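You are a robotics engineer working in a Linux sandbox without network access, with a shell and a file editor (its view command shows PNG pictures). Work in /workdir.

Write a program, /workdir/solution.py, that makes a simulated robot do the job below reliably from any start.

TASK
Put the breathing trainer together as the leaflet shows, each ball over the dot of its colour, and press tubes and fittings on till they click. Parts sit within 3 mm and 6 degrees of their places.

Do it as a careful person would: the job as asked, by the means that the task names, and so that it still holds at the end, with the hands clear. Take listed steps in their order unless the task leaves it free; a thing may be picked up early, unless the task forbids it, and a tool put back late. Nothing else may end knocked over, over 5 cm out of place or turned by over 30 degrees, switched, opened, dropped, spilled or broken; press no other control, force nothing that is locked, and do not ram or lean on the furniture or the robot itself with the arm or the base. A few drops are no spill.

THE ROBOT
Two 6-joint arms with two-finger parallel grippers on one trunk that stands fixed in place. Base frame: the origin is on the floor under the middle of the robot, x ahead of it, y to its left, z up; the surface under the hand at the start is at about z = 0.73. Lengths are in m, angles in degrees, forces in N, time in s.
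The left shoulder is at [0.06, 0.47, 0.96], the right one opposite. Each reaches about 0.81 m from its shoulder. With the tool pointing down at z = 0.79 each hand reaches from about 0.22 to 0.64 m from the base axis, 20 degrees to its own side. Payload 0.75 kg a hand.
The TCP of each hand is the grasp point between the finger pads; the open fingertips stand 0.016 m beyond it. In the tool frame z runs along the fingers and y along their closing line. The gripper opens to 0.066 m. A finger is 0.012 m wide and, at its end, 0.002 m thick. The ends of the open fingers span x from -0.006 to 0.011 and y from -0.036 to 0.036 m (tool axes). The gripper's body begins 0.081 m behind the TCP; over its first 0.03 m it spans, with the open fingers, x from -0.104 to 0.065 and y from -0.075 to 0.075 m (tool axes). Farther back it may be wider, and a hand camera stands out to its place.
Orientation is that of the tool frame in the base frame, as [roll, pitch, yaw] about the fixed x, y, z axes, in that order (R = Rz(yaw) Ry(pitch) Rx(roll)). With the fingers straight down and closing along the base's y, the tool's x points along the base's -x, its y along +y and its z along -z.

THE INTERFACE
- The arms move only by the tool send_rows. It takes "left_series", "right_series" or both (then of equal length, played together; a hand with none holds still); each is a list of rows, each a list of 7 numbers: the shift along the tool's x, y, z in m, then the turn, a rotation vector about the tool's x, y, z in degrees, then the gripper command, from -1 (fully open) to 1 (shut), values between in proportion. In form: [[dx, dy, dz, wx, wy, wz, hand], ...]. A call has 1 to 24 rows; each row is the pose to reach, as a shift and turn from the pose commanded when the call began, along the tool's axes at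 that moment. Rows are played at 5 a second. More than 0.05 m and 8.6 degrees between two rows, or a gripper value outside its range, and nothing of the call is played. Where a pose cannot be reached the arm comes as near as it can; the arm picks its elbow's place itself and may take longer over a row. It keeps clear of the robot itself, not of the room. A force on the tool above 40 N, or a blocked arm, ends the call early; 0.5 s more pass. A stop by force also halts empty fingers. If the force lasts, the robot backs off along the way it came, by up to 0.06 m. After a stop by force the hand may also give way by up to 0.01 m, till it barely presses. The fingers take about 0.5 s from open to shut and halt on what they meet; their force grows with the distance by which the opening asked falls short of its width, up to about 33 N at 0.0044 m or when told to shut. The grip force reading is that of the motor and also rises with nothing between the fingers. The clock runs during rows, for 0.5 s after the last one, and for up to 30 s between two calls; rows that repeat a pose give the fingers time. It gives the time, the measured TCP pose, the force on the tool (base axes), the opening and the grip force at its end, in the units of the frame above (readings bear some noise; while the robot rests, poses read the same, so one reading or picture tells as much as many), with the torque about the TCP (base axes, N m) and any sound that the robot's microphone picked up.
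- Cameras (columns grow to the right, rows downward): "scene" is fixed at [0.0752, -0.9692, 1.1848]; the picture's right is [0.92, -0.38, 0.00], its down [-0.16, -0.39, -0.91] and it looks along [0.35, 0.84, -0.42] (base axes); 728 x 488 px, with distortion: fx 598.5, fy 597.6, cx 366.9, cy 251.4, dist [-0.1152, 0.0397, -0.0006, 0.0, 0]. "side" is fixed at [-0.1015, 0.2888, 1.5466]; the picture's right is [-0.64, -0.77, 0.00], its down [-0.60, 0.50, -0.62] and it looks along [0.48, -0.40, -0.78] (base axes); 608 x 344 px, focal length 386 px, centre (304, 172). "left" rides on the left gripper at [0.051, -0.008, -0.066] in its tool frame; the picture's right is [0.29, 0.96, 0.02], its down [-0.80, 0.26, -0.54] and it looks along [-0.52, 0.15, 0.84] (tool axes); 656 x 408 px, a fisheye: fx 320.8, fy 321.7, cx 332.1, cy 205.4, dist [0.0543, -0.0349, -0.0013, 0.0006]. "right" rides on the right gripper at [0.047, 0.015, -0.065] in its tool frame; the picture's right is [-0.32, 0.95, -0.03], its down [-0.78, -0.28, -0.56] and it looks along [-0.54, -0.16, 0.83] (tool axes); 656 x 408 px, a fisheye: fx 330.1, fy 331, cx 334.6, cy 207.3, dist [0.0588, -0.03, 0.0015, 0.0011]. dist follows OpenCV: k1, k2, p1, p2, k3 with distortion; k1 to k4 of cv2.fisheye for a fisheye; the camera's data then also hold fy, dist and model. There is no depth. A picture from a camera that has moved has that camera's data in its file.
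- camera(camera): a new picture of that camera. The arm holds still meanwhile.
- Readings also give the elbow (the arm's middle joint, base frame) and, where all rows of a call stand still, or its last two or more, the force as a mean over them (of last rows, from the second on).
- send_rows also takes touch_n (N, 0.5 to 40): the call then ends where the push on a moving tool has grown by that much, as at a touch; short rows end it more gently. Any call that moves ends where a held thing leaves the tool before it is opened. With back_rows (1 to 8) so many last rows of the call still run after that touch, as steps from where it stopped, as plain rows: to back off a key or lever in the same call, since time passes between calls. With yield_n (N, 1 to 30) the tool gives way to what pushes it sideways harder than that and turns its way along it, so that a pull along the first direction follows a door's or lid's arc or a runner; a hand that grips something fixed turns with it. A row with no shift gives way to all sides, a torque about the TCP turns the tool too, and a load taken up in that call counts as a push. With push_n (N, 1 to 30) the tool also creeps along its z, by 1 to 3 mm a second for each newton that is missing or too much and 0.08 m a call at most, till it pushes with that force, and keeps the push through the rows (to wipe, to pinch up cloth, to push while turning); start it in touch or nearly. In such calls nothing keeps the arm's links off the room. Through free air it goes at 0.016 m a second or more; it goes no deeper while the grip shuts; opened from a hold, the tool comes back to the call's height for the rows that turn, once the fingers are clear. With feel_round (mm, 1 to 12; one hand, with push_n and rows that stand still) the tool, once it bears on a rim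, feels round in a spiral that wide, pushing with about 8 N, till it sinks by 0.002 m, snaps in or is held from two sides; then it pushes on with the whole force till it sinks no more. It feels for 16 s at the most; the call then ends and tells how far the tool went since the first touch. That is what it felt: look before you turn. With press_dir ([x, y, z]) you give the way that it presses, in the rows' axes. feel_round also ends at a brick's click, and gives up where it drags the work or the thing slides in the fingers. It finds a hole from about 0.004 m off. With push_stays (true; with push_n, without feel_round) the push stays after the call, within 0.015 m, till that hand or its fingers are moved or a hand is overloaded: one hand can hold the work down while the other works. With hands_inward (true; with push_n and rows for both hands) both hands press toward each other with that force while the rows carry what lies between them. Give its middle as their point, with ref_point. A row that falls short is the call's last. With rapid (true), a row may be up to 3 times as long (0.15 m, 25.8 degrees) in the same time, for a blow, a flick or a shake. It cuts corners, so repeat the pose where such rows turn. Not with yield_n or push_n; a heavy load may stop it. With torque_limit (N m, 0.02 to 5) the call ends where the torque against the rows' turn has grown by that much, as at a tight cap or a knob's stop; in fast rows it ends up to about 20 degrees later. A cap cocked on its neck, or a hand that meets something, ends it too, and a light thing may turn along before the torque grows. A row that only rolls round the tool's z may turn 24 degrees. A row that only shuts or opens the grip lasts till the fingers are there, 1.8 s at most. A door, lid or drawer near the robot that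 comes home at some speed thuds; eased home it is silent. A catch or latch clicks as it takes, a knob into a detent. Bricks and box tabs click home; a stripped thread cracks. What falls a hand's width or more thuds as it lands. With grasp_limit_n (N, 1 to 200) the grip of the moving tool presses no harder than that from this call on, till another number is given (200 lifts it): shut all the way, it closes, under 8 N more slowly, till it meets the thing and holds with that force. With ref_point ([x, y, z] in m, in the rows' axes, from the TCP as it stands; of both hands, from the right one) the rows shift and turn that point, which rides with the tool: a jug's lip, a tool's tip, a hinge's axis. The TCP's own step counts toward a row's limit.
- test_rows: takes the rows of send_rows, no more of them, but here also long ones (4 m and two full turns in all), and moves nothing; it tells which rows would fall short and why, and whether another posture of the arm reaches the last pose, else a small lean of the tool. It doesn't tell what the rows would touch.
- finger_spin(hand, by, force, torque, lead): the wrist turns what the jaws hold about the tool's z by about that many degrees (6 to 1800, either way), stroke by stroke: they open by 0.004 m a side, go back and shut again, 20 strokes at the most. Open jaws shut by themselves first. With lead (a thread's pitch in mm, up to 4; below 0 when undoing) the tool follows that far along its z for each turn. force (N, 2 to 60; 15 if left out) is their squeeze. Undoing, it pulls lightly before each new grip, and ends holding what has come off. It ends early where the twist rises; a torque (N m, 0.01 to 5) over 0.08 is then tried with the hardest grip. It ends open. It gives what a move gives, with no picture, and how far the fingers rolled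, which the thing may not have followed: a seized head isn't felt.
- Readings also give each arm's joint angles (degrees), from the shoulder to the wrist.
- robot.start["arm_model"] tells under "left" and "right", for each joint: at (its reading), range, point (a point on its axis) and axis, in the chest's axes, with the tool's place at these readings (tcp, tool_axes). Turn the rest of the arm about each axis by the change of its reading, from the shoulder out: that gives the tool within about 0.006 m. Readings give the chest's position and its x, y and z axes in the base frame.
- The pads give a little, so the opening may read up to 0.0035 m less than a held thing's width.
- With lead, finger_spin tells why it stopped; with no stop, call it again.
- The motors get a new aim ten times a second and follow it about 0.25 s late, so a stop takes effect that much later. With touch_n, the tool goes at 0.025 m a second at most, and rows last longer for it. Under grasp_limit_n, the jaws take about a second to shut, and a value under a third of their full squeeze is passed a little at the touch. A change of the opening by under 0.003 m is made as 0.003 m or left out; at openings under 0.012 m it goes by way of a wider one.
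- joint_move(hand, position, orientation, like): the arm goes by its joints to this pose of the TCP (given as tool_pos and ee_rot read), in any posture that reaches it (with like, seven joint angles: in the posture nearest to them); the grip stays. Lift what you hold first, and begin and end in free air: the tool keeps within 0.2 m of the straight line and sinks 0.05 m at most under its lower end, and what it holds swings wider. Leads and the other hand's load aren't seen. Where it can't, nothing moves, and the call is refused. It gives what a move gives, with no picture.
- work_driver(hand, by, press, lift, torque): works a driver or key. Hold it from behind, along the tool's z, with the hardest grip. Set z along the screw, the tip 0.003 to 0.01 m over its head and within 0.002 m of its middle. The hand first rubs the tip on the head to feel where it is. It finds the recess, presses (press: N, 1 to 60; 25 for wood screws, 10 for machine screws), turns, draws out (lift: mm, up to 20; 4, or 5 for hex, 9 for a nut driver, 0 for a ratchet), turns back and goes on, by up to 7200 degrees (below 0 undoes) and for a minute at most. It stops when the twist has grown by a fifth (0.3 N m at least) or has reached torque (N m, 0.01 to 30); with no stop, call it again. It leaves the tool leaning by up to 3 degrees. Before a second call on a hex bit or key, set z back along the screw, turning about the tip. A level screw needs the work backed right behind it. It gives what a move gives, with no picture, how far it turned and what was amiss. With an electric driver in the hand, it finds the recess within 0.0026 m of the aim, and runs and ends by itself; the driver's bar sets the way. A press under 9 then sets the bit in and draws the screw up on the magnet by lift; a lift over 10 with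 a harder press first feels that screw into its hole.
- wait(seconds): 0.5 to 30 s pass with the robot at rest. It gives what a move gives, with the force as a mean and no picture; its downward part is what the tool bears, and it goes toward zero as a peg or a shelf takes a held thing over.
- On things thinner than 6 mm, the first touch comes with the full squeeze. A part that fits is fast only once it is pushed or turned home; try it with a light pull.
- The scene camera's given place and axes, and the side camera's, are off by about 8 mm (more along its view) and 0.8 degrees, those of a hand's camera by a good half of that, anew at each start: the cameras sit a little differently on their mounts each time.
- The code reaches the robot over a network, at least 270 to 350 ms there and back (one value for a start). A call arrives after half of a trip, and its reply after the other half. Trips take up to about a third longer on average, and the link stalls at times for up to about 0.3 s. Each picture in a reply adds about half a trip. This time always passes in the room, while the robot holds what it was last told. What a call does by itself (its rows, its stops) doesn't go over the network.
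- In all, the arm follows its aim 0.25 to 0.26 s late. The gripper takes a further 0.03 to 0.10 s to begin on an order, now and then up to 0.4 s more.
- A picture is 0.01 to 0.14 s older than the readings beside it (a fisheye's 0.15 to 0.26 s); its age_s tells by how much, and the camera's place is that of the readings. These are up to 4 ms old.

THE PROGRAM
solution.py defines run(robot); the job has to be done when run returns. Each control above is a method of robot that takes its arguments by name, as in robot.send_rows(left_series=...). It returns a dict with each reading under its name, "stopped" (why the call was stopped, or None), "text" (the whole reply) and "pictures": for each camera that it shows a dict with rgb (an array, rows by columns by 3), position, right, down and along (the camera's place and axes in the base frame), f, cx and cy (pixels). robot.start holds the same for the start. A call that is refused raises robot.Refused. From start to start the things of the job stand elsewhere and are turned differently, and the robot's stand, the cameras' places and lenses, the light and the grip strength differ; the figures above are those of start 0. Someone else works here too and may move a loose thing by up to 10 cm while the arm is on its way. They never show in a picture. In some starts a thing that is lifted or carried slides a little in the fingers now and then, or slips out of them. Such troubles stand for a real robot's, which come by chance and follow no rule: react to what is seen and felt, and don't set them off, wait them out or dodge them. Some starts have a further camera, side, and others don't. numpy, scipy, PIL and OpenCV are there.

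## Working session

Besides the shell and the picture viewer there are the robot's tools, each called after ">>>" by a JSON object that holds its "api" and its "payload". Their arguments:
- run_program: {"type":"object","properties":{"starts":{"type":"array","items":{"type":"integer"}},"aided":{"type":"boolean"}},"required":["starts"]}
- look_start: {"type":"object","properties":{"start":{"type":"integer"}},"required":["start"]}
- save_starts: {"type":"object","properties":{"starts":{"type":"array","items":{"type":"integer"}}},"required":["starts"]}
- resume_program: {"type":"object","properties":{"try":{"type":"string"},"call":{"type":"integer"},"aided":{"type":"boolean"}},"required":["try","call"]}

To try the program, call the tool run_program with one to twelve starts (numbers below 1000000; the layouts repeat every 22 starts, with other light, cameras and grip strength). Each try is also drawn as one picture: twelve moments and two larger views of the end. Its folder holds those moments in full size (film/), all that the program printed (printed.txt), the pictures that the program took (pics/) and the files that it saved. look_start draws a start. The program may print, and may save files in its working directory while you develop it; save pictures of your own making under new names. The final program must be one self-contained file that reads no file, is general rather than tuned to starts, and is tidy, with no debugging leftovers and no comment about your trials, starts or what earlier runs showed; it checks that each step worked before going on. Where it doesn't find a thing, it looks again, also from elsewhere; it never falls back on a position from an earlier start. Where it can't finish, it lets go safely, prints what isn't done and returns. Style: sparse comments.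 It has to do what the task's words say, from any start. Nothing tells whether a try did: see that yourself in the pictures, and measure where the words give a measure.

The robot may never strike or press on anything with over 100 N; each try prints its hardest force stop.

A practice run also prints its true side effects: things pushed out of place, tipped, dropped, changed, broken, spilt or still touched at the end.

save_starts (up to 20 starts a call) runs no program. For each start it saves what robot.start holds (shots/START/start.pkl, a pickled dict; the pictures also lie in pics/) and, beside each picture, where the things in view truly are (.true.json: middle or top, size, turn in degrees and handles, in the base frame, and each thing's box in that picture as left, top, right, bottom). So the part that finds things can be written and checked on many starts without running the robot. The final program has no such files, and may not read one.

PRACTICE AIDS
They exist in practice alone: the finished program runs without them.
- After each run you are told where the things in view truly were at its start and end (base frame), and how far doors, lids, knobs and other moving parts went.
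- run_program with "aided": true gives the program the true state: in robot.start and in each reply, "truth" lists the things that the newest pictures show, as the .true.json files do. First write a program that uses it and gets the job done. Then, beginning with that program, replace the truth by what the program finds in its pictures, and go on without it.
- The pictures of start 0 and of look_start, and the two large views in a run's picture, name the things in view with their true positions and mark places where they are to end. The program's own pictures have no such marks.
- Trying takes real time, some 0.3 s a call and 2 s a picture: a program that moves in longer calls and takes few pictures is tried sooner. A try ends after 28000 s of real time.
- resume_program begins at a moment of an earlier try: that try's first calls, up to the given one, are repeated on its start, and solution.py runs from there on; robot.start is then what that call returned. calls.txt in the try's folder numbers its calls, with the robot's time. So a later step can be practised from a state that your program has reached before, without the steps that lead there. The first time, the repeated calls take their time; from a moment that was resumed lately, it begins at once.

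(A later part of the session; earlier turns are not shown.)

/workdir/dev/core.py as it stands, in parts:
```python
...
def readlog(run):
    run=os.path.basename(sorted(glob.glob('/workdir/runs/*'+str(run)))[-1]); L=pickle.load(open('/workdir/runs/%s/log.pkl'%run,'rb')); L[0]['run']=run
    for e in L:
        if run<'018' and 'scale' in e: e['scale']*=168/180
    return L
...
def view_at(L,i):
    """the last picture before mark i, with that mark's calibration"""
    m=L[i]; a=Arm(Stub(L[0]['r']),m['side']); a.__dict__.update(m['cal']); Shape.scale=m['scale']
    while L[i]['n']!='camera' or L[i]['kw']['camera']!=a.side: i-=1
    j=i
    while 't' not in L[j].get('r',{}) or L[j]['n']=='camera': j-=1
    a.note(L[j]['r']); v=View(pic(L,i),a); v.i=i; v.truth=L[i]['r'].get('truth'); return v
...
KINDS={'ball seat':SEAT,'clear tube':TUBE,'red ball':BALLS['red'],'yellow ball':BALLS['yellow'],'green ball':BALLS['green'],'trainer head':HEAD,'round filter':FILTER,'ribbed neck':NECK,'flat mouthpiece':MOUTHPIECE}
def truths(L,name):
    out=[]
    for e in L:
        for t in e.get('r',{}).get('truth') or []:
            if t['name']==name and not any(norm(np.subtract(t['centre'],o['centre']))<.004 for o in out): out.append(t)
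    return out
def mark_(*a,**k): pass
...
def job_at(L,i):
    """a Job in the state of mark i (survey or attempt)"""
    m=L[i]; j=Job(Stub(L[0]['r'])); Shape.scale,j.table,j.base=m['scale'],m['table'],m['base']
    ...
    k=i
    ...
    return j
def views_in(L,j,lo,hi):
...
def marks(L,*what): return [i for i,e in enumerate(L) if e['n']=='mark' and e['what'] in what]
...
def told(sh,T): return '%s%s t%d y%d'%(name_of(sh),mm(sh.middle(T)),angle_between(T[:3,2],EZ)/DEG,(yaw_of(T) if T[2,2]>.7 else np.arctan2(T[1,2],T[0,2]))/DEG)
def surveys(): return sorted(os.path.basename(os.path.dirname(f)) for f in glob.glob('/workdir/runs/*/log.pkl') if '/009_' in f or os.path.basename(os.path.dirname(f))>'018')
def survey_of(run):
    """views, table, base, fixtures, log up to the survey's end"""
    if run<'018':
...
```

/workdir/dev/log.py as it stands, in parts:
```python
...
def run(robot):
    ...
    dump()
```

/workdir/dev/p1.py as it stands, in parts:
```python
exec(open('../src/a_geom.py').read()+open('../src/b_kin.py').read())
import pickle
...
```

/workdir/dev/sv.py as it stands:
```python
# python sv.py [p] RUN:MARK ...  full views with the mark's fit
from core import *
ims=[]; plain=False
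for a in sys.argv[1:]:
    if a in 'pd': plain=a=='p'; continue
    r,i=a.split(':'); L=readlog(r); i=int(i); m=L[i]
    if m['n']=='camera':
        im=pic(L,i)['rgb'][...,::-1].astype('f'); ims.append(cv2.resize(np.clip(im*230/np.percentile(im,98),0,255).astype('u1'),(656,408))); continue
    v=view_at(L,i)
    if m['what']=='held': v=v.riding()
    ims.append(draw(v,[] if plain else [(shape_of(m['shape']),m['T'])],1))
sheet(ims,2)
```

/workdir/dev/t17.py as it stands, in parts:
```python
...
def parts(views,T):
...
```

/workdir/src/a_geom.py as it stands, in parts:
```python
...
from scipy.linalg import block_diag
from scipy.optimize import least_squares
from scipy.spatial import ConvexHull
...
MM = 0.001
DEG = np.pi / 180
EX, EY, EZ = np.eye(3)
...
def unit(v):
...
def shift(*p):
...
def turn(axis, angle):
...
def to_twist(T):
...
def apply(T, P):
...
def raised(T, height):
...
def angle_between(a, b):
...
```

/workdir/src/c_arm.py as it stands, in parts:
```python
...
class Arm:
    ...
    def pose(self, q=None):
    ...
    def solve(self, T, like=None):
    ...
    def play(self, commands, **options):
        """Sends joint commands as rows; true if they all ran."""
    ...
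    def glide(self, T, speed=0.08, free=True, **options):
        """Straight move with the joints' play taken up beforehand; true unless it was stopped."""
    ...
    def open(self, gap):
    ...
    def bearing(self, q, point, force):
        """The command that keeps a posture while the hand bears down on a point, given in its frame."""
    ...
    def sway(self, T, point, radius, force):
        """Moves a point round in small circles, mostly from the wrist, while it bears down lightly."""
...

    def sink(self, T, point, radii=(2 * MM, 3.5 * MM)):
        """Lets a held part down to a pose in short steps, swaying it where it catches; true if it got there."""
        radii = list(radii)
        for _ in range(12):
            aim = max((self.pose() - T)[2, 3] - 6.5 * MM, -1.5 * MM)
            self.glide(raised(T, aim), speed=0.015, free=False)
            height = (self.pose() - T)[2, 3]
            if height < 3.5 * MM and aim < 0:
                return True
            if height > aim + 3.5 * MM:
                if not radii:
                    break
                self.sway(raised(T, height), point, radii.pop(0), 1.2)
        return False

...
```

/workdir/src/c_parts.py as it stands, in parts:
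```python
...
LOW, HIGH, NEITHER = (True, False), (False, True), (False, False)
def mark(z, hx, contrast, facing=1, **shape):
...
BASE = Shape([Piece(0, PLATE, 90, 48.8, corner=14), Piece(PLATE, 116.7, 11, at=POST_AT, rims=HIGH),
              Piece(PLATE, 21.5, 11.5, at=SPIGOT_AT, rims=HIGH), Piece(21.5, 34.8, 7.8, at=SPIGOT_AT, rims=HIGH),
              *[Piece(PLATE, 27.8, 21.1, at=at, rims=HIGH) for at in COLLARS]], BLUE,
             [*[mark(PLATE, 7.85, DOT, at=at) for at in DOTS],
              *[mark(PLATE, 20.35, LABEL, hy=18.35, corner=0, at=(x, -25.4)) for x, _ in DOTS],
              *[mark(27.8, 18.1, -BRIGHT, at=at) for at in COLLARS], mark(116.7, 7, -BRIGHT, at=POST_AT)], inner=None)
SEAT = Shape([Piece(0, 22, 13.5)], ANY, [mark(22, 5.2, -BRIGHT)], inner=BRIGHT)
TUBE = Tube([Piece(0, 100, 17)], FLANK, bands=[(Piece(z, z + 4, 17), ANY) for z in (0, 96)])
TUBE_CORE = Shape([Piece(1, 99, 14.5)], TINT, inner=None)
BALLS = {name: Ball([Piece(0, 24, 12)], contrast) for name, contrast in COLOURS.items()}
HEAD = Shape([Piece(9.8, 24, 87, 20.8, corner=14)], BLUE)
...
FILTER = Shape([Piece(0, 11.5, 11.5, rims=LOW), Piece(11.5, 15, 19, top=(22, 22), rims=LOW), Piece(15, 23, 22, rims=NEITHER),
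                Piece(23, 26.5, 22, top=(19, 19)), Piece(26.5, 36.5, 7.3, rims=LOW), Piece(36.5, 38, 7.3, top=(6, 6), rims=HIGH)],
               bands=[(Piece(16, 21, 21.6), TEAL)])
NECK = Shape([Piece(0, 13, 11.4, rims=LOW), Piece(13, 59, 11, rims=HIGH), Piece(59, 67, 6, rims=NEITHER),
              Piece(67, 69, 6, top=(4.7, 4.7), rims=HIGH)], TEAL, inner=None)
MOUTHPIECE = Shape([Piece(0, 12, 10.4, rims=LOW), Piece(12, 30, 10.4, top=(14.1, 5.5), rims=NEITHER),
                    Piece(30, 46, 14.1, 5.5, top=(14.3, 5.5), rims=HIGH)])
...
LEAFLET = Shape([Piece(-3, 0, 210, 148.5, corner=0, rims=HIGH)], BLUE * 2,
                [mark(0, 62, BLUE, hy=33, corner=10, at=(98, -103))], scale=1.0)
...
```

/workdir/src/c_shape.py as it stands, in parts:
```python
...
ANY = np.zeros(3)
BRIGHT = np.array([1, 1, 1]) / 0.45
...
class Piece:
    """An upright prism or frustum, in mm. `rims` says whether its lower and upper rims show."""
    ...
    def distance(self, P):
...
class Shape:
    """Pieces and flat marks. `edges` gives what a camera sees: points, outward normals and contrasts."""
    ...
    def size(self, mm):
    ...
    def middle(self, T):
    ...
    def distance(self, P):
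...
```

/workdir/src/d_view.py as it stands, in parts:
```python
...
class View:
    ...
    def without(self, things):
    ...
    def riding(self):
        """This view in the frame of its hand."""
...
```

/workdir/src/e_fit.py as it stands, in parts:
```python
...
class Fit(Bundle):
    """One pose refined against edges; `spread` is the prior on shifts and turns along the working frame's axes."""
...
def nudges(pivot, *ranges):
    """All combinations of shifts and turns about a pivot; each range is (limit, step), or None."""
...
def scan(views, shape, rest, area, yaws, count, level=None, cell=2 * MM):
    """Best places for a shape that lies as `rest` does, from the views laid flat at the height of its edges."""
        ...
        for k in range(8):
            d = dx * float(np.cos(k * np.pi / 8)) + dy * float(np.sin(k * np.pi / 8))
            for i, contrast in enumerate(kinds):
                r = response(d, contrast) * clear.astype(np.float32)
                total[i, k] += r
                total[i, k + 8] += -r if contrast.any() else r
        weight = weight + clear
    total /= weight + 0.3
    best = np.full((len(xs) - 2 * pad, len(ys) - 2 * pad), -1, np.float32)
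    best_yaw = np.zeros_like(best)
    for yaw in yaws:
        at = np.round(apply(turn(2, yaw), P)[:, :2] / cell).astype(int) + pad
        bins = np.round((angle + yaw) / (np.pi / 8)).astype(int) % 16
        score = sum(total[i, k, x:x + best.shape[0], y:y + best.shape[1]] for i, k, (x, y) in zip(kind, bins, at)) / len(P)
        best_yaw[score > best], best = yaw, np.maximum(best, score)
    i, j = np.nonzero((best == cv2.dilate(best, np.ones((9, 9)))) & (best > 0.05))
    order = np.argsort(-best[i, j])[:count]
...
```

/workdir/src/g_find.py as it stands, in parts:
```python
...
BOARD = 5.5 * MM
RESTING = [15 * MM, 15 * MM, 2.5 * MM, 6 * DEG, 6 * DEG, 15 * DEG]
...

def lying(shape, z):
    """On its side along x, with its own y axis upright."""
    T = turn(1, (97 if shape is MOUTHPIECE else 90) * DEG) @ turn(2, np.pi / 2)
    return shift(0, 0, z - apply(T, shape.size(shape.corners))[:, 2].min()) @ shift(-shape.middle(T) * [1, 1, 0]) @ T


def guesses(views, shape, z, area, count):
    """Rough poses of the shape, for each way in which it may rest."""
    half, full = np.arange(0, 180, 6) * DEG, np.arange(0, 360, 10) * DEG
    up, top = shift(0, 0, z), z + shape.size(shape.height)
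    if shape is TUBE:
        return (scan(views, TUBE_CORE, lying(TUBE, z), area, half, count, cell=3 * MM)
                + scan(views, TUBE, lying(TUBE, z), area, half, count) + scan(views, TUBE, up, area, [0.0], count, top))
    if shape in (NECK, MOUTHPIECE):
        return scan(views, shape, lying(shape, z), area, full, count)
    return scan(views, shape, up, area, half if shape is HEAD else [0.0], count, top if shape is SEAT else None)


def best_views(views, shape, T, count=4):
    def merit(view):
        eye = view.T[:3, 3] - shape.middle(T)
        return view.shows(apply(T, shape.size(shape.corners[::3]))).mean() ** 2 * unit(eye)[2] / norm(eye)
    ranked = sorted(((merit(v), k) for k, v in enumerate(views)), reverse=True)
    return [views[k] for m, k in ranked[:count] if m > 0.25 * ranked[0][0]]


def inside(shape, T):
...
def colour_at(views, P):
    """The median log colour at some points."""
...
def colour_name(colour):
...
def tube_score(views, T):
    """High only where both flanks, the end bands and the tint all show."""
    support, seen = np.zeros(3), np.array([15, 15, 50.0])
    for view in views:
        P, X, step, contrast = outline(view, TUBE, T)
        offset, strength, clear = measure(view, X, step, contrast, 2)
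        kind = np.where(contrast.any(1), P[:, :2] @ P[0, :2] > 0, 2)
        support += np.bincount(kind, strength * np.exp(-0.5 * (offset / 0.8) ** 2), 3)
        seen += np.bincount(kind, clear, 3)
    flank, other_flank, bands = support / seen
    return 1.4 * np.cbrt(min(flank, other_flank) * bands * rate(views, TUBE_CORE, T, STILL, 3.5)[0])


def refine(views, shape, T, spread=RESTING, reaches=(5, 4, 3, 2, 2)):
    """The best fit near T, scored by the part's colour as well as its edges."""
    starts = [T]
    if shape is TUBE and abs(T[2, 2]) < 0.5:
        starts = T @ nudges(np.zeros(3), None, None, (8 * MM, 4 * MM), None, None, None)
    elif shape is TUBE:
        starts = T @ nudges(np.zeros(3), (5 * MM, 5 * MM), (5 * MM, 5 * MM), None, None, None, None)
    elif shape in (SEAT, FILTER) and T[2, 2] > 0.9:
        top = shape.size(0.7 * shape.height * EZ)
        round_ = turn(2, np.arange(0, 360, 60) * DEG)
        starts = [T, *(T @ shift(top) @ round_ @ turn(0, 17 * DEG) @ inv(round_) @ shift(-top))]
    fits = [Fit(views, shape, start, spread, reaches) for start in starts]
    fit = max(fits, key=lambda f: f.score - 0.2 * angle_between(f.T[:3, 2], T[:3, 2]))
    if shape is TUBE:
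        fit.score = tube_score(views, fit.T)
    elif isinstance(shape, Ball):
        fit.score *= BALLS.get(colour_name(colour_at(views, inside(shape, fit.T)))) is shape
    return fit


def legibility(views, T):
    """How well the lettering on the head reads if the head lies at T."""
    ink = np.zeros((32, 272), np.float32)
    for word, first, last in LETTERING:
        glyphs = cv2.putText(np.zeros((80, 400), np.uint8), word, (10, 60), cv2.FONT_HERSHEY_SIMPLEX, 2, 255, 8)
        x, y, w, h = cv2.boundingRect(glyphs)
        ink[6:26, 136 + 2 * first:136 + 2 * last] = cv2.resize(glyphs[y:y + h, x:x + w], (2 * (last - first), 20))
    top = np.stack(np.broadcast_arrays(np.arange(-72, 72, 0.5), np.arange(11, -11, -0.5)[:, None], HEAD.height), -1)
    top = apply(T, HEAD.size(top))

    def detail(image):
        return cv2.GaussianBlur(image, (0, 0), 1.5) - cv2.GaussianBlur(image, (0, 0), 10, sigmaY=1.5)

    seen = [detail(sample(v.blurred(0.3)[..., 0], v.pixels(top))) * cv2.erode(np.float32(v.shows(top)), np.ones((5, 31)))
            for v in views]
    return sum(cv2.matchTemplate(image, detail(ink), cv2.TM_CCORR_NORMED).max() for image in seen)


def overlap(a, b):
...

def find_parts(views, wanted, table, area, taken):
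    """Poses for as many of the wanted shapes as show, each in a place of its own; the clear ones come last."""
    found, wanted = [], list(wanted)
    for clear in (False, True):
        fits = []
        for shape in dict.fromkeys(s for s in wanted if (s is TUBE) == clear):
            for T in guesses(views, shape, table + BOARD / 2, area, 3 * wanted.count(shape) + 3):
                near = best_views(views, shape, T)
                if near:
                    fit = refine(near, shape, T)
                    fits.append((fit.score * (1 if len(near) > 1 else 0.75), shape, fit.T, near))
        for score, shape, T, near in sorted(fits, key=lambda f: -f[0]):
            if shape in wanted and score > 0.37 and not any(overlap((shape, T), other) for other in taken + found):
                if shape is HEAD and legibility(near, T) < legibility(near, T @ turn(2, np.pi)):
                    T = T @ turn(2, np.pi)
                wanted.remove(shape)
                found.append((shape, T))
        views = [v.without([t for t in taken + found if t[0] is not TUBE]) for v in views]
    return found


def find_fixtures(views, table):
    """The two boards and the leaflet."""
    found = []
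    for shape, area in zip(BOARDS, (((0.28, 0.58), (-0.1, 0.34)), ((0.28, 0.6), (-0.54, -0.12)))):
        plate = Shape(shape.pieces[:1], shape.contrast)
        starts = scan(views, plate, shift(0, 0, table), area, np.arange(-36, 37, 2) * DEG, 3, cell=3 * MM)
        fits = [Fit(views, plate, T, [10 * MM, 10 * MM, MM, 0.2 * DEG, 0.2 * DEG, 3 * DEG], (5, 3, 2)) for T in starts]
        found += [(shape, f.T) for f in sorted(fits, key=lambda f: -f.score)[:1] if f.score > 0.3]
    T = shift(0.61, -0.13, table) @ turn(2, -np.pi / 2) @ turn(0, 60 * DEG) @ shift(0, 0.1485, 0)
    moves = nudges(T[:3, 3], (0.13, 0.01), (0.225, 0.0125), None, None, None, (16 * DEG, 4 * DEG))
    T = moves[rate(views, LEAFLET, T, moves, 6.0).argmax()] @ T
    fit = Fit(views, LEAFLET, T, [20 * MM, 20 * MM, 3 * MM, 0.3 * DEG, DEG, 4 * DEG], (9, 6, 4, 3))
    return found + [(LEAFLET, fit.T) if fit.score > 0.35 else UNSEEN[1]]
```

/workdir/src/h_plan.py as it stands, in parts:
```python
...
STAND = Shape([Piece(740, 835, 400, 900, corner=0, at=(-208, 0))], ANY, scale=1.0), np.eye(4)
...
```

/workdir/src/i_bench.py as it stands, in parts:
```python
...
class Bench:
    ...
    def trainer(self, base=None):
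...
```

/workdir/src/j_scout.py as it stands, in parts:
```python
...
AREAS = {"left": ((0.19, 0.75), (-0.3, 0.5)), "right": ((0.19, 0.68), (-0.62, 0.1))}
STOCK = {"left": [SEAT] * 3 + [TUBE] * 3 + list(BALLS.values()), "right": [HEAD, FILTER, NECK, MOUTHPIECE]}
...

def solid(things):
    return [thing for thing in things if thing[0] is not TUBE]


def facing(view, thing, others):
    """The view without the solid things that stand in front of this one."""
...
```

View /workdir/tmp/a.png

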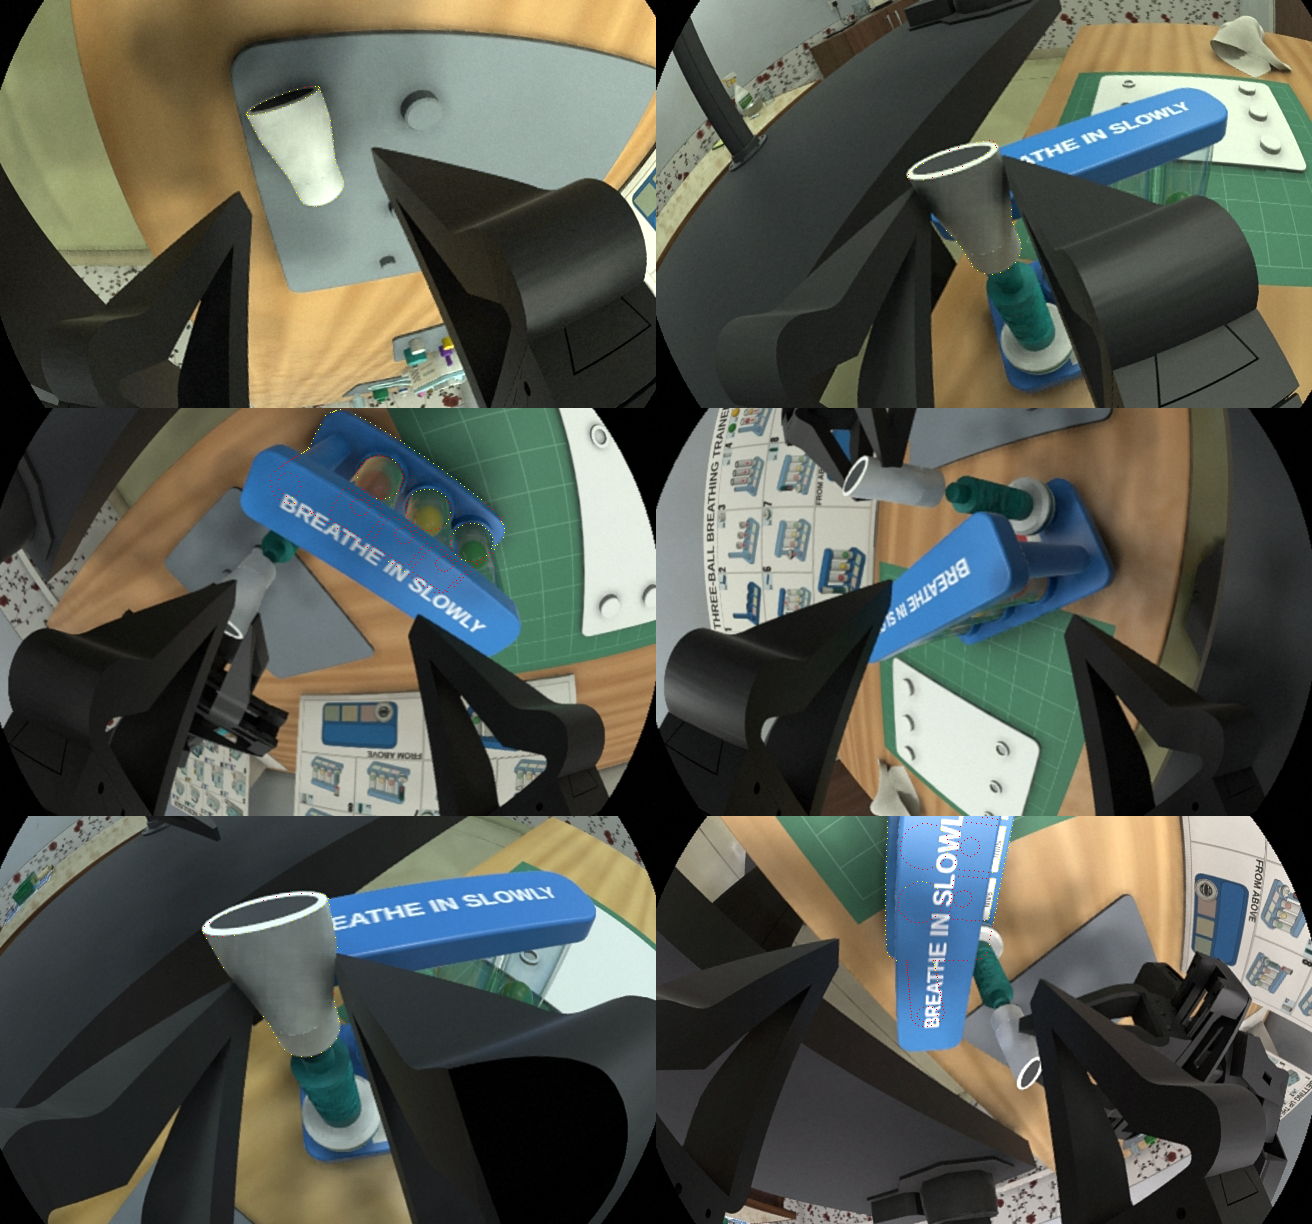

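```bash
cd /workdir && cp -r src src_old4
python - <<'E'
import re
def sub(f,a,b,n=1):
    s=open('src/'+f).read(); assert s.count(a)>=1,(f,a); open('src/'+f,'w').write(s.replace(a,b) if n==0 else s.replace(a,b,n))
sub('a_geom.py','from scipy.optimize','from scipy.ndimage import maximum_filter\nfrom scipy.optimize')
s=open('src/e_fit.py').read()
i=s.index("    best = np.full((len(xs) - 2 * pad"); 
s=s[:i]+'''    nx, ny = len(xs) - 2 * pad, len(ys) - 2 * pad
    score = np.zeros((len(yaws), nx, ny), np.float32)
    for layer, yaw in zip(score, yaws):
        at = np.round(apply(turn(2, yaw), P)[:, :2] / cell).astype(int) + pad
        for i, k, (x, y) in zip(kind, np.round((angle + yaw) / (np.pi / 8)).astype(int) % 16, at):
            layer += total[i, k, x:x + nx, y:y + ny]
    peak = (score == maximum_filter(score, (5, 9, 9), mode="wrap")) & (score > 0.05 * len(P))
    return [shift(xs[i + pad], ys[j + pad], 0) @ turn(2, yaws[k]) @ rest
            for k, i, j in np.argwhere(peak)[np.argsort(-score[peak])[:count]]]
'''
open('src/e_fit.py','w').write(s)
s=open('src/c_shape.py').read()
s=s.rstrip('\n')+'''


class Assembly(Shape):
    """Upright parts at their places on the first one; the `loose` shapes among them only hide the others."""

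    def __init__(self, parts, loose):
        super().__init__(parts[0][0].pieces)
        self.parts, self.loose = [(shape, T[:3, 3]) for shape, T in parts], loose

    def lines(self, eye):
        for shape, at in (part for part in self.parts if part[0] not in self.loose):
            P, m, contrast = (a[::3 if isinstance(shape, Tube) else 1] for a in shape.edges(eye - at))
            rays = (at + P)[:, None] + unit(eye - at - P)[:, None] * np.arange(1, 150, 5)[:, None] * MM
            seen = np.ones(len(P), bool)
            for other, place in self.parts:
                if place is not at and not isinstance(other, Tube):
                    box = place + other.size(other.corners)
                    near = ((rays > box.min(0)) & (rays < box.max(0))).all(-1)
                    seen[np.nonzero(near)[0][other.distance(rays[near] - place) < 0.3 * MM]] = False
            yield (at + P)[seen], m[seen], contrast[seen]

    def edges(self, eye):
        return [np.concatenate(part) for part in zip(*self.lines(eye))]
'''
open('src/c_shape.py','w').write(s)
E
cd dev; cat > m4.py <<'E'
# measure the slot of the mouthpiece
from core import *
res=[]
for r in ('018_start222','018_start225'):
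    L=readlog(r)
    for i in marks(L,'held'):
        m=L[i]
        if m['shape']!='MOUTHPIECE' or m['score']<.55: continue
        v=view_at(L,i).riding(); best=[]
        for a in (12.4,12.7,13,13.3):
            for b in (3.7,4,4.3,4.6):
                sh=Shape(MOUTHPIECE.pieces,ANY,[mark(46,a,-BRIGHT,hy=b)])
                f=Fit([v],sh,m['T'],[1*MM]*3+[3*DEG]*3); best.append((round(f.score,3),a,b,to_twist(inv(m['T'])@f.T)[3:]/DEG))
        print(r[-3:],i,*sorted(best,key=lambda b:-b[0])[:2])
E
python m4.py
```

```text
222 886 (np.float64(0.589), 12.4, 4, array([-0.11, -0.03, -3.85])) (np.float64(0.589), 12.4, 4.3, array([-0.03, -0.03, -3.94]))
222 892 (np.float64(0.557), 12.4, 4, array([-0.57, -0.2 , -4.72])) (np.float64(0.555), 12.4, 4.3, array([-0.25, -0.2 , -4.77]))
222 919 (np.float64(0.623), 12.4, 3.7, array([ 0.08, -0.16,  0.01])) (np.float64(0.591), 12.7, 3.7, array([-0.12, -0.25, -0.34]))
225 845 (np.float64(0.584), 12.4, 4, array([-0.24, -0.47,  0.46])) (np.float64(0.581), 12.4, 4.3, array([ 0.27, -0.41,  0.55]))
225 849 (np.float64(0.648), 12.4, 3.7, array([-0.48, -0.02, -1.38])) (np.float64(0.647), 12.4, 4, array([-0.01, -0.03, -1.3 ]))
225 859 (np.float64(0.651), 12.4, 4, array([ 0.23,  0.06, -1.87])) (np.float64(0.649), 12.4, 3.7, array([-0.22,  0.09, -2.05]))
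225 882 (np.float64(0.665), 12.4, 4, array([-0.12,  0.12, -1.86])) (np.float64(0.646), 12.4, 3.7, array([-0.52,  0.07, -1.86]))
```

```bash
cd /workdir/dev; cat > m4.py <<'E'
from core import *
D=[]
for r in ('018_start222','018_start225'):
    L=readlog(r)
    for i in marks(L,'held','sight'):
        m=L[i]
        if m['shape']!='MOUTHPIECE' or m['score']<.55: continue
        v=view_at(L,i); D.append((v.riding() if m['what']=='held' else v,m))
def sc(p,show=False):
    sh=Shape([Piece(0, p[6], p[0], rims=LOW), Piece(p[6], p[7], p[0], top=(p[1], p[2]), rims=NEITHER),Piece(p[7], 46, p[1], p[2], top=(p[3], p[2]), rims=HIGH)],ANY,[mark(46,p[4],-BRIGHT,hy=p[5])]); t=0
    for v,m in D:
        Shape.scale=m['scale']; f=Fit([v],sh,m['T'],[1*MM]*3+[3*DEG]*3); t+=f.score
        if show: print(round(f.score,2),to_twist(inv(m['T'])@f.T)*[1e3,1e3,1e3,57,57,57])
    return t/len(D)
p=np.array([10.4,14.1,5.5,14.3,12.4,4,12,30.]); b=sc(p)
for it in range(4):
    for k in range(8):
        for d in (-1,1):
            q=p.copy(); q[k]+=d*(.2 if k<6 else 1.5); s=sc(q)
            if s>b+.002: p,b=q,s
print(p,b); sc(p,True)
E
python m4.py
```

```text
[10.6 14.3  6.3 14.5 12.4  4.2 13.5 31.5] 0.7464365929809993
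0.7 [-0.08 -0.12 -0.09  0.2   0.27  0.03]
0.73 [-0.04  0.11  0.32  0.32  0.05 -1.52]
0.76 [ 0.07 -0.21  0.53 -1.38 -0.41 -5.76]
0.73 [ 0.1  -0.15  0.61 -1.46 -0.54 -6.21]
0.79 [ 0.25 -0.5  -0.06 -1.74 -0.82 -1.48]
0.74 [ 0.1   0.03  0.14 -0.11 -0.43  0.12]
0.71 [-0.05  0.12  0.31  0.02  0.   -0.7 ]
0.67 [ 0.09 -0.06  0.51  0.11 -0.34  0.01]
0.8 [ 0.11 -0.14  0.1   0.62  0.04 -1.84]
0.79 [ 0.09 -0.13  0.04  0.81  0.18 -2.41]
0.8 [ 0.1  -0.24  0.05  0.6   0.12 -2.2 ]
```

```bash
cd /workdir && cat > ed.py <<'E'
def sub(f,a,b):
    s=open('/workdir/src/'+f).read(); assert s.count(a)==1,(f,a,s.count(a)); open('/workdir/src/'+f,'w').write(s.replace(a,b))
def between(f,a,z,b):
    """replace from the start of a up to (not including) z; z None = end"""
    s=open('/workdir/src/'+f).read(); assert s.count(a)==1,(f,a,s.count(a)); i=s.index(a); j=len(s) if z is None else s.index(z,i+1)
    open('/workdir/src/'+f,'w').write(s[:i]+b+s[j:])
E
python - <<'E'
from ed import *
between('c_parts.py','MOUTHPIECE = Shape','\nSHEET','''MOUTHPIECE = Shape([Piece(0, 13.5, 10.6, rims=LOW), Piece(13.5, 31.5, 10.6, top=(14.3, 6.3), rims=NEITHER),
                    Piece(31.5, 46, 14.3, 6.3, top=(14.5, 6.3), rims=HIGH)], ANY, [mark(46, 12.4, -BRIGHT, hy=4.2)])
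''')

# ---- arm
between('c_arm.py','    def sink(',None,'''    def sink(self, T, point, short, radii=(2 * MM, 3.5 * MM)):
        """Lets a held part down to a pose in small steps, swaying it where it catches; true if it ends less than so short."""
        radii = list(radii)
        for _ in range(12):
            aim = max((self.pose() - T)[2, 3] - 6.5 * MM, -1.5 * MM)
            self.glide(raised(T, aim), speed=0.015, free=False)
            height = (self.pose() - T)[2, 3]
            if height < 3.5 * MM and aim < 0:
                break
            if height > aim + 3.5 * MM:
                if not radii:
                    break
                self.sway(raised(T, height), point, radii.pop(0), 1.2)
        return height < short

    def press(self, point):
        """Bears down harder and harder until it clicks, then eases off; true if it clicked."""
        def ramp(command):
            return self.play([self.command + (command - self.command) * u for u in (0.33, 0.66, 1, 1, 1)])

        start, clicks, gone = self.pose(), self.clicks, np.zeros(3)
        for force in (9, 16, 22, 26, 30, 33, 36):
            ran = ramp(self.bearing(self.solve(raised(start, min(gone[2] + MM, 0))), point, force))
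            gone = (self.pose() - start)[:3, 3]
            mark_('force', F=force, force=self.force, off=gone, clicks=self.clicks - clicks)
            if not ran or self.clicks > clicks or norm(self.force) > 32 or norm(gone) > 8 * MM:
                break
        ramp(self.bearing(self.q, point, 0))
        return self.clicks > clicks
''')

# ---- finder
between('g_find.py','def guesses(','def best_views','''def guesses(views, shape, z, area):
    """Rough poses of the shape, the likeliest first, in turns for each way in which it may rest."""
    half, full = np.arange(0, 180, 6) * DEG, np.arange(0, 360, 10) * DEG
    top = z + shape.size(shape.height)
    ways = [scan(views, shape, shift(0, 0, z), area, half if shape in (HEAD, MOUTHPIECE) else [0.0], 30,
                 top if shape in (SEAT, TUBE, MOUTHPIECE) else None)]
    if shape is TUBE:
        ways += [scan(views, s, lying(TUBE, z), area, half, 30, cell=cell * MM) for s, cell in ((TUBE_CORE, 3), (TUBE, 2))]
    elif shape in (NECK, MOUTHPIECE):
        ways += [scan(views, shape, lying(shape, z), area, full, 30)]
    return [(rank, T) for rank, poses in enumerate(itertools.zip_longest(*ways)) for T in poses if T is not None]


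''')
between('g_find.py','def refine(','def legibility','''def refine(views, shape, T, spread=RESTING, reaches=(5, 4, 3, 2, 2), tilts=()):
    """The best fit from starts near T; a ball has to have its colour, too."""
    starts = [T]
    if shape is TUBE and abs(T[2, 2]) < 0.5:
        starts = T @ nudges(np.zeros(3), None, None, (8 * MM, 4 * MM), None, None, None)
    elif shape is TUBE:
        starts = T @ nudges(np.zeros(3), (4 * MM, 4 * MM), (4 * MM, 4 * MM), None, None, None, None)
    elif shape in (SEAT, FILTER):
        about = shift(shape.size(0.7 * shape.height * EZ)) @ turn(2, np.arange(0, 360, 60) * DEG)
        starts += [S for tilt in tilts for S in T @ about @ turn(0, tilt) @ inv(about)]
    fits = [Fit(views, shape, start, spread, reaches) for start in starts]
    fit = max(fits, key=lambda f: f.score - 0.2 * angle_between(f.T[:3, 2], T[:3, 2]))
    if isinstance(shape, Ball):
        fit.score *= BALLS.get(colour_name(colour_at(views, inside(shape, fit.T)))) is shape
    return fit


''')
between('g_find.py','def find_parts(','def find_fixtures','''def candidates(views, shape, count, poses, taken):
    """Scored fits from ranked rough poses, going on past the first few until so many are sure."""
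    sure = []
    for rank, T in poses:
        if rank >= 2 * count + 3 and len(sure) >= count:
            break
        near = [] if any(overlap((shape, T), other) for other in taken + sure * (rank > 3)) else best_views(views, shape, T)
        if near:
            fit = refine(near, shape, T, tilts=[17 * DEG])
            score = (tube_score(near, fit.T) if shape is TUBE else fit.score) * (1 if len(near) > 1 else 0.75)
            if score > 0.5 and not any(overlap((shape, fit.T), other) for other in sure):
                sure.append((shape, fit.T))
            yield score, shape, fit.T, near


def find_parts(views, wanted, table, area, taken, known=()):
    """Poses for as many of the wanted shapes as show, each in a place of its own; the clear ones come last."""
    found, wanted = [], list(wanted)
    for clear in (False, True):
        fits = []
        for shape in dict.fromkeys(s for s in wanted if (s is TUBE) == clear):
            poses = [(0, T) for s, T in known if s is shape] + guesses(views, shape, table + BOARD / 2, area)
            fits += candidates(views, shape, wanted.count(shape), poses, taken + found)
        for score, shape, T, near in sorted(fits, key=lambda f: -f[0]):
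            if shape in wanted and score > 0.37 and not any(overlap((shape, T), other) for other in taken + found):
                if shape is HEAD and legibility(near, T) < legibility(near, T @ turn(2, np.pi)):
                    T = T @ turn(2, np.pi)
                wanted.remove(shape)
                found.append((shape, T))
        views = [v.without(solid(found)) for v in views]
    return found


''')
sub('g_find.py','def lying(','''def solid(things):
    return [thing for thing in things if thing[0] is not TUBE]


def lying(''')
sub('j_scout.py','''def solid(things):
    return [thing for thing in things if thing[0] is not TUBE]


''','')
E
cd dev; cat > t12.py <<'E'
from core import *
from multiprocessing import Pool
cv2.setNumThreads(1)
def one(run):
    s=survey_of(run)
    if not s: return run
    views,table,B,X,L=s; t0=time.time()
    vs=[v.without([t for t in X if t[0] is LEAFLET]+[STAND,(BASE,B)]) for v in views]; F=[]
    for side in ('right','left'): F+=find_parts([v for v in vs if v.arm.side==side],STOCK[side],table,AREAS[side],[(BASE,B)]+F)
    out=run[-3:]+' n%d'%len(F)
    for nm,sh in KINDS.items():
        tr=truths(L,nm); out+=' |'
        for T in [T for s,T in F if s is sh]:
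            near=best_views([v for v in vs if (v.arm.side=='right')==(sh in STOCK['right'])],sh,T); f=refine(near,sh,T)
            out+=' %d'%(100*(tube_score(near,T) if sh is TUBE else f.score))
            if not tr: continue
            t=min(tr,key=lambda t:norm(sh.middle(T)-t['centre'])); e=norm(sh.middle(T)-t['centre'])*1e3
            tilt=angle_between(T[:3,2],EZ)/DEG; dt=abs(tilt-t['tilt']) if sh is not TUBE else abs(abs(tilt-90)-abs(t['tilt']-90))
            out+=('E%d'%e if e>11 else '')+('T%d/%d'%(tilt,t['tilt']) if (dt>5 or 10<t['tilt']<40) and not isinstance(sh,Ball) else '')
            if sh is HEAD: out+=' %s %.1f/%.1f'%(np.cos(t['yaw']*DEG-np.arctan2(T[1,0],T[0,0]))>0,legibility(near,T),legibility(near,T@turn(2,np.pi)))
    return out+' t%.0f'%(time.time()-t0)
for r in Pool(2).map(one,[r for r in surveys() if len(sys.argv)<2 or any(a in r for a in sys.argv[1:])]): print(r)
E
time OMP_NUM_THREADS=1 python t12.py
```

```text
110 n13 | 79 74 61 | 84 70 70 | 69 | 76 | 66 | 75 True 2.3/0.4 | 49 | 68 | 72 t8
111 n13 | 63 63 61 | 68 65 62 | 72 | 78 | 69 | 73 True 2.2/0.5 | 51 | 79 | 74 t8
112 n13 | 76T13/15 71 66 | 72 72 62 | 72 | 81 | 65 | 58 True 1.3/0.2 | 51 | 73 | 73 t7
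113 n13 | 74 65 65 | 86 55 45 | 79 | 73 | 64 | 82 True 2.2/0.2 | 47 | 73 | 74 t19
114 n13 | 75 65 65 | 70 69 61 | 70 | 79 | 78 | 64 True 1.9/0.2 | 47 | 63 | 69 t14
115 n13 | 75T14/16 62T15/15 58 | 82 79 66 | 63 | 69 | 63 | 72 True 2.7/0.4 | 47 | 68 | 73 t15
116 n13 | 75 70 61 | 92 87 58 | 70 | 78 | 63 | 70 True 2.5/0.3 | 49 | 74 | 68 t16
117 n13 | 69 68 62 | 68 66 49 | 73 | 70 | 79 | 85 True 2.6/0.5 | 57 | 74 | 79 t13
118 n13 | 68 63 62 | 68 56 49 | 65 | 78 | 58 | 79 True 2.5/0.3 | 48 | 76 | 70 t12
119 n13 | 71T15/17 65 62 | 71 67 67 | 68 | 68 | 73 | 65 True 2.3/0.3 | 48 | 60 | 68 t13
120 n13 | 64 61 58 | 71 70 67 | 65 | 67 | 78 | 78 True 2.6/0.2 | 47 | 64 | 78 t13
220 n13 | 80T11/0 77 63 | 98 77 72 | 71 | 79 | 67 | 73 True 2.6/0.4 | 51 | 74 | 75 t8
221 n13 | 65 63 61 | 81 74 69 | 70 | 81 | 67 | 67 True 2.5/0.3 | 45 | 74 | 73 t15
222 n13 | 77T12/15 73 62 | 84 77 67 | 71 | 76 | 65 | 74 True 2.6/0.3 | 45T6/0 | 72 | 66 t15
223 n13 | 66 63 60 | 82 66 54 | 71 | 77 | 66 | 80 True 2.5/0.4 | 50 | 78 | 74 t8
224 n13 | 72 62 62 | 74 73 39E374T96/90 | 70 | 81 | 73 | 76 True 2.0/0.2 | 50 | 54 | 80 t12
225 n13 | 75T15/16 71T15/15 61 | 82 82 64 | 69 | 73 | 57 | 75 True 1.4/0.2 | 52 | 67 | 70 t8
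real	2m9.947s
user	4m13.401s
sys	0m1.800s
```

```bash
cd /workdir/dev; cat > t15.py <<'E'
from core import *
L=readlog('018_start224'); j=job_at(L,60); V=[v for v in views_in(L,j,1,58) if v.arm.side=='left']
screens = [STAND, *[t for t in j.fixtures if t[0] is LEAFLET], *solid(j.trainer())]
V=[v.without(screens).without(solid(j.loose)) for v in V]
for z in (0,.5):
  for k,T in guesses(V,TUBE,j.table+BOARD*z,AREAS['left']):
    near=best_views(V,TUBE,T)
    if near and norm(TUBE.middle(T)[:2]-[.62,.107])<.03:
        f=refine(near,TUBE,T); g=refine(near,TUBE,T,reaches=(9,6,4,3,2,2)); print(z,k,told(TUBE,T),'->',told(TUBE,f.T),'%.2f'%tube_score(near,f.T),told(TUBE,g.T),'%.2f'%tube_score(near,g.T))
E
python t15.py
```

```text
0 8 TUBE(613,114,750) t90 y84 -> TUBE(611,109,751) t90 y84 0.30 TUBE(616,108,752) t95 y93 0.46
0 15 TUBE(620,106,750) t90 y102 -> TUBE(621,106,749) t90 y100 0.69 TUBE(621,106,749) t90 y101 0.69
0 19 TUBE(608,106,750) t90 y114 -> TUBE(611,103,750) t92 y117 0.22 TUBE(611,103,750) t91 y118 0.21
0.5 6 TUBE(610,105,753) t90 y84 -> TUBE(609,105,753) t90 y84 0.31 TUBE(614,108,753) t93 y92 0.38
0.5 13 TUBE(610,104,753) t90 y119 -> TUBE(608,106,752) t93 y119 0.19 TUBE(610,103,750) t92 y119 0.18
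```

```bash
cd /workdir && python - <<'E'
from ed import *
between('g_find.py','def guesses(','def best_views','''def guesses(views, shape, levels, area):
    """Ranked rough poses of the shape, for each way in which it may rest on each level."""
    half, full, ways = np.arange(0, 180, 6) * DEG, np.arange(0, 360, 10) * DEG, []
    for z in levels:
        ways.append(scan(views, shape, shift(0, 0, z), area, half if shape in (HEAD, MOUTHPIECE) else [0.0], 20,
                         z + shape.size(shape.height) if shape in (SEAT, TUBE, MOUTHPIECE) else None))
        if shape in (TUBE, NECK, MOUTHPIECE):
            ways.append(scan(views, shape, lying(shape, z), area, half if shape is TUBE else full, 20))
        if shape is TUBE:
            ways.append(scan(views, TUBE_CORE, lying(TUBE, z), area, half, 20, cell=3 * MM))
    return [(rank, T) for rank, poses in enumerate(itertools.zip_longest(*ways)) for T in poses if T is not None]


''')
sub('g_find.py','guesses(views, shape, table + BOARD / 2, area)','guesses(views, shape, [table, table + BOARD], area)')
sub('g_find.py','rank >= 2 * count + 3','rank >= count + 3')
sub('g_find.py','sure * (rank > 3)','sure * (rank > 2)')
sub('g_find.py','reaches=(5, 4, 3, 2, 2), tilts','reaches=(7, 5, 3, 2, 2), tilts')
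sub('g_find.py','    return 1.4 * np.cbrt(','    return (1.2 + 0.3 * abs(T[2, 2])) * np.cbrt(')
sub('g_find.py','if score > 0.5 and','if score > 0.44 and')
E
cd dev; time OMP_NUM_THREADS=1 python t12.py
```

```text
110 n13 | 79 74 61 | 72 61 60 | 68 | 77 | 65 | 74 True 2.3/0.4 | 48 | 68 | 71 t13
111 n13 | 63 63 61 | 58 56 54 | 72 | 77 | 68 | 73 True 2.2/0.5 | 50 | 79 | 74 t13
112 n13 | 77T14/15 71 67 | 62 62 54 | 72 | 81 | 66 | 59 True 1.3/0.2 | 51 | 73 | 73 t13
113 n13 | 74 66 66 | 74 48 49 | 79 | 73 | 65 | 83 True 2.2/0.2 | 47 | 74 | 75 t13
114 n13 | 75 65 65 | 61 60 58 | 70 | 80 | 78 | 64 True 1.9/0.2 | 47 | 63 | 69 t13
115 n13 | 75T14/16 61T14/15 58 | 71 68 56 | 64 | 69 | 63 | 72 True 2.7/0.4 | 47 | 68 | 73 t14
116 n13 | 76 70 61 | 79 75 50 | 70 | 77 | 62 | 70 True 2.5/0.3 | 49 | 74 | 68 t13
117 n13 | 70 68 62 | 59 57 53 | 73 | 70 | 81 | 85 True 2.6/0.5 | 57 | 73 | 79 t16
118 n13 | 69 63 63 | 58 55 48 | 65 | 78 | 59 | 79 True 2.5/0.3 | 49 | 75 | 69 t13
119 n13 | 72T15/17 65 62 | 61 58 58 | 68 | 68 | 73 | 67 True 2.3/0.3 | 49 | 61 | 67 t14
120 n13 | 64 61 59 | 61 60 58 | 65 | 67 | 78 | 77 True 2.6/0.2 | 47 | 62 | 78 t13
220 n13 | 79T11/0 76 63 | 84 67 62 | 72 | 79 | 67 | 73 True 2.6/0.4 | 51 | 73 | 75 t13
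221 n13 | 65 64 63 | 71 63 60 | 71 | 81 | 68 | 67 True 2.5/0.3 | 45 | 73 | 73 t13
222 n13 | 77T12/15 74 62 | 72 66 57 | 70 | 76 | 64 | 75 True 2.6/0.3 | 45T5/0 | 71 | 71 t12
223 n13 | 65 63 60 | 70 58 57 | 71 | 77 | 67 | 80 True 2.5/0.4 | 49 | 78 | 74 t13
224 n13 | 73 63 62 | 64 63 57 | 70 | 81 | 73 | 76 True 2.0/0.2 | 50 | 56 | 80 t16
225 n13 | 75T15/16 72T14/15 61 | 71 71 56 | 69 | 74 | 58 | 75 True 1.3/0.2 | 52 | 67 | 70 t13
real	2m22.675s
user	4m35.187s
sys	0m1.451s
```

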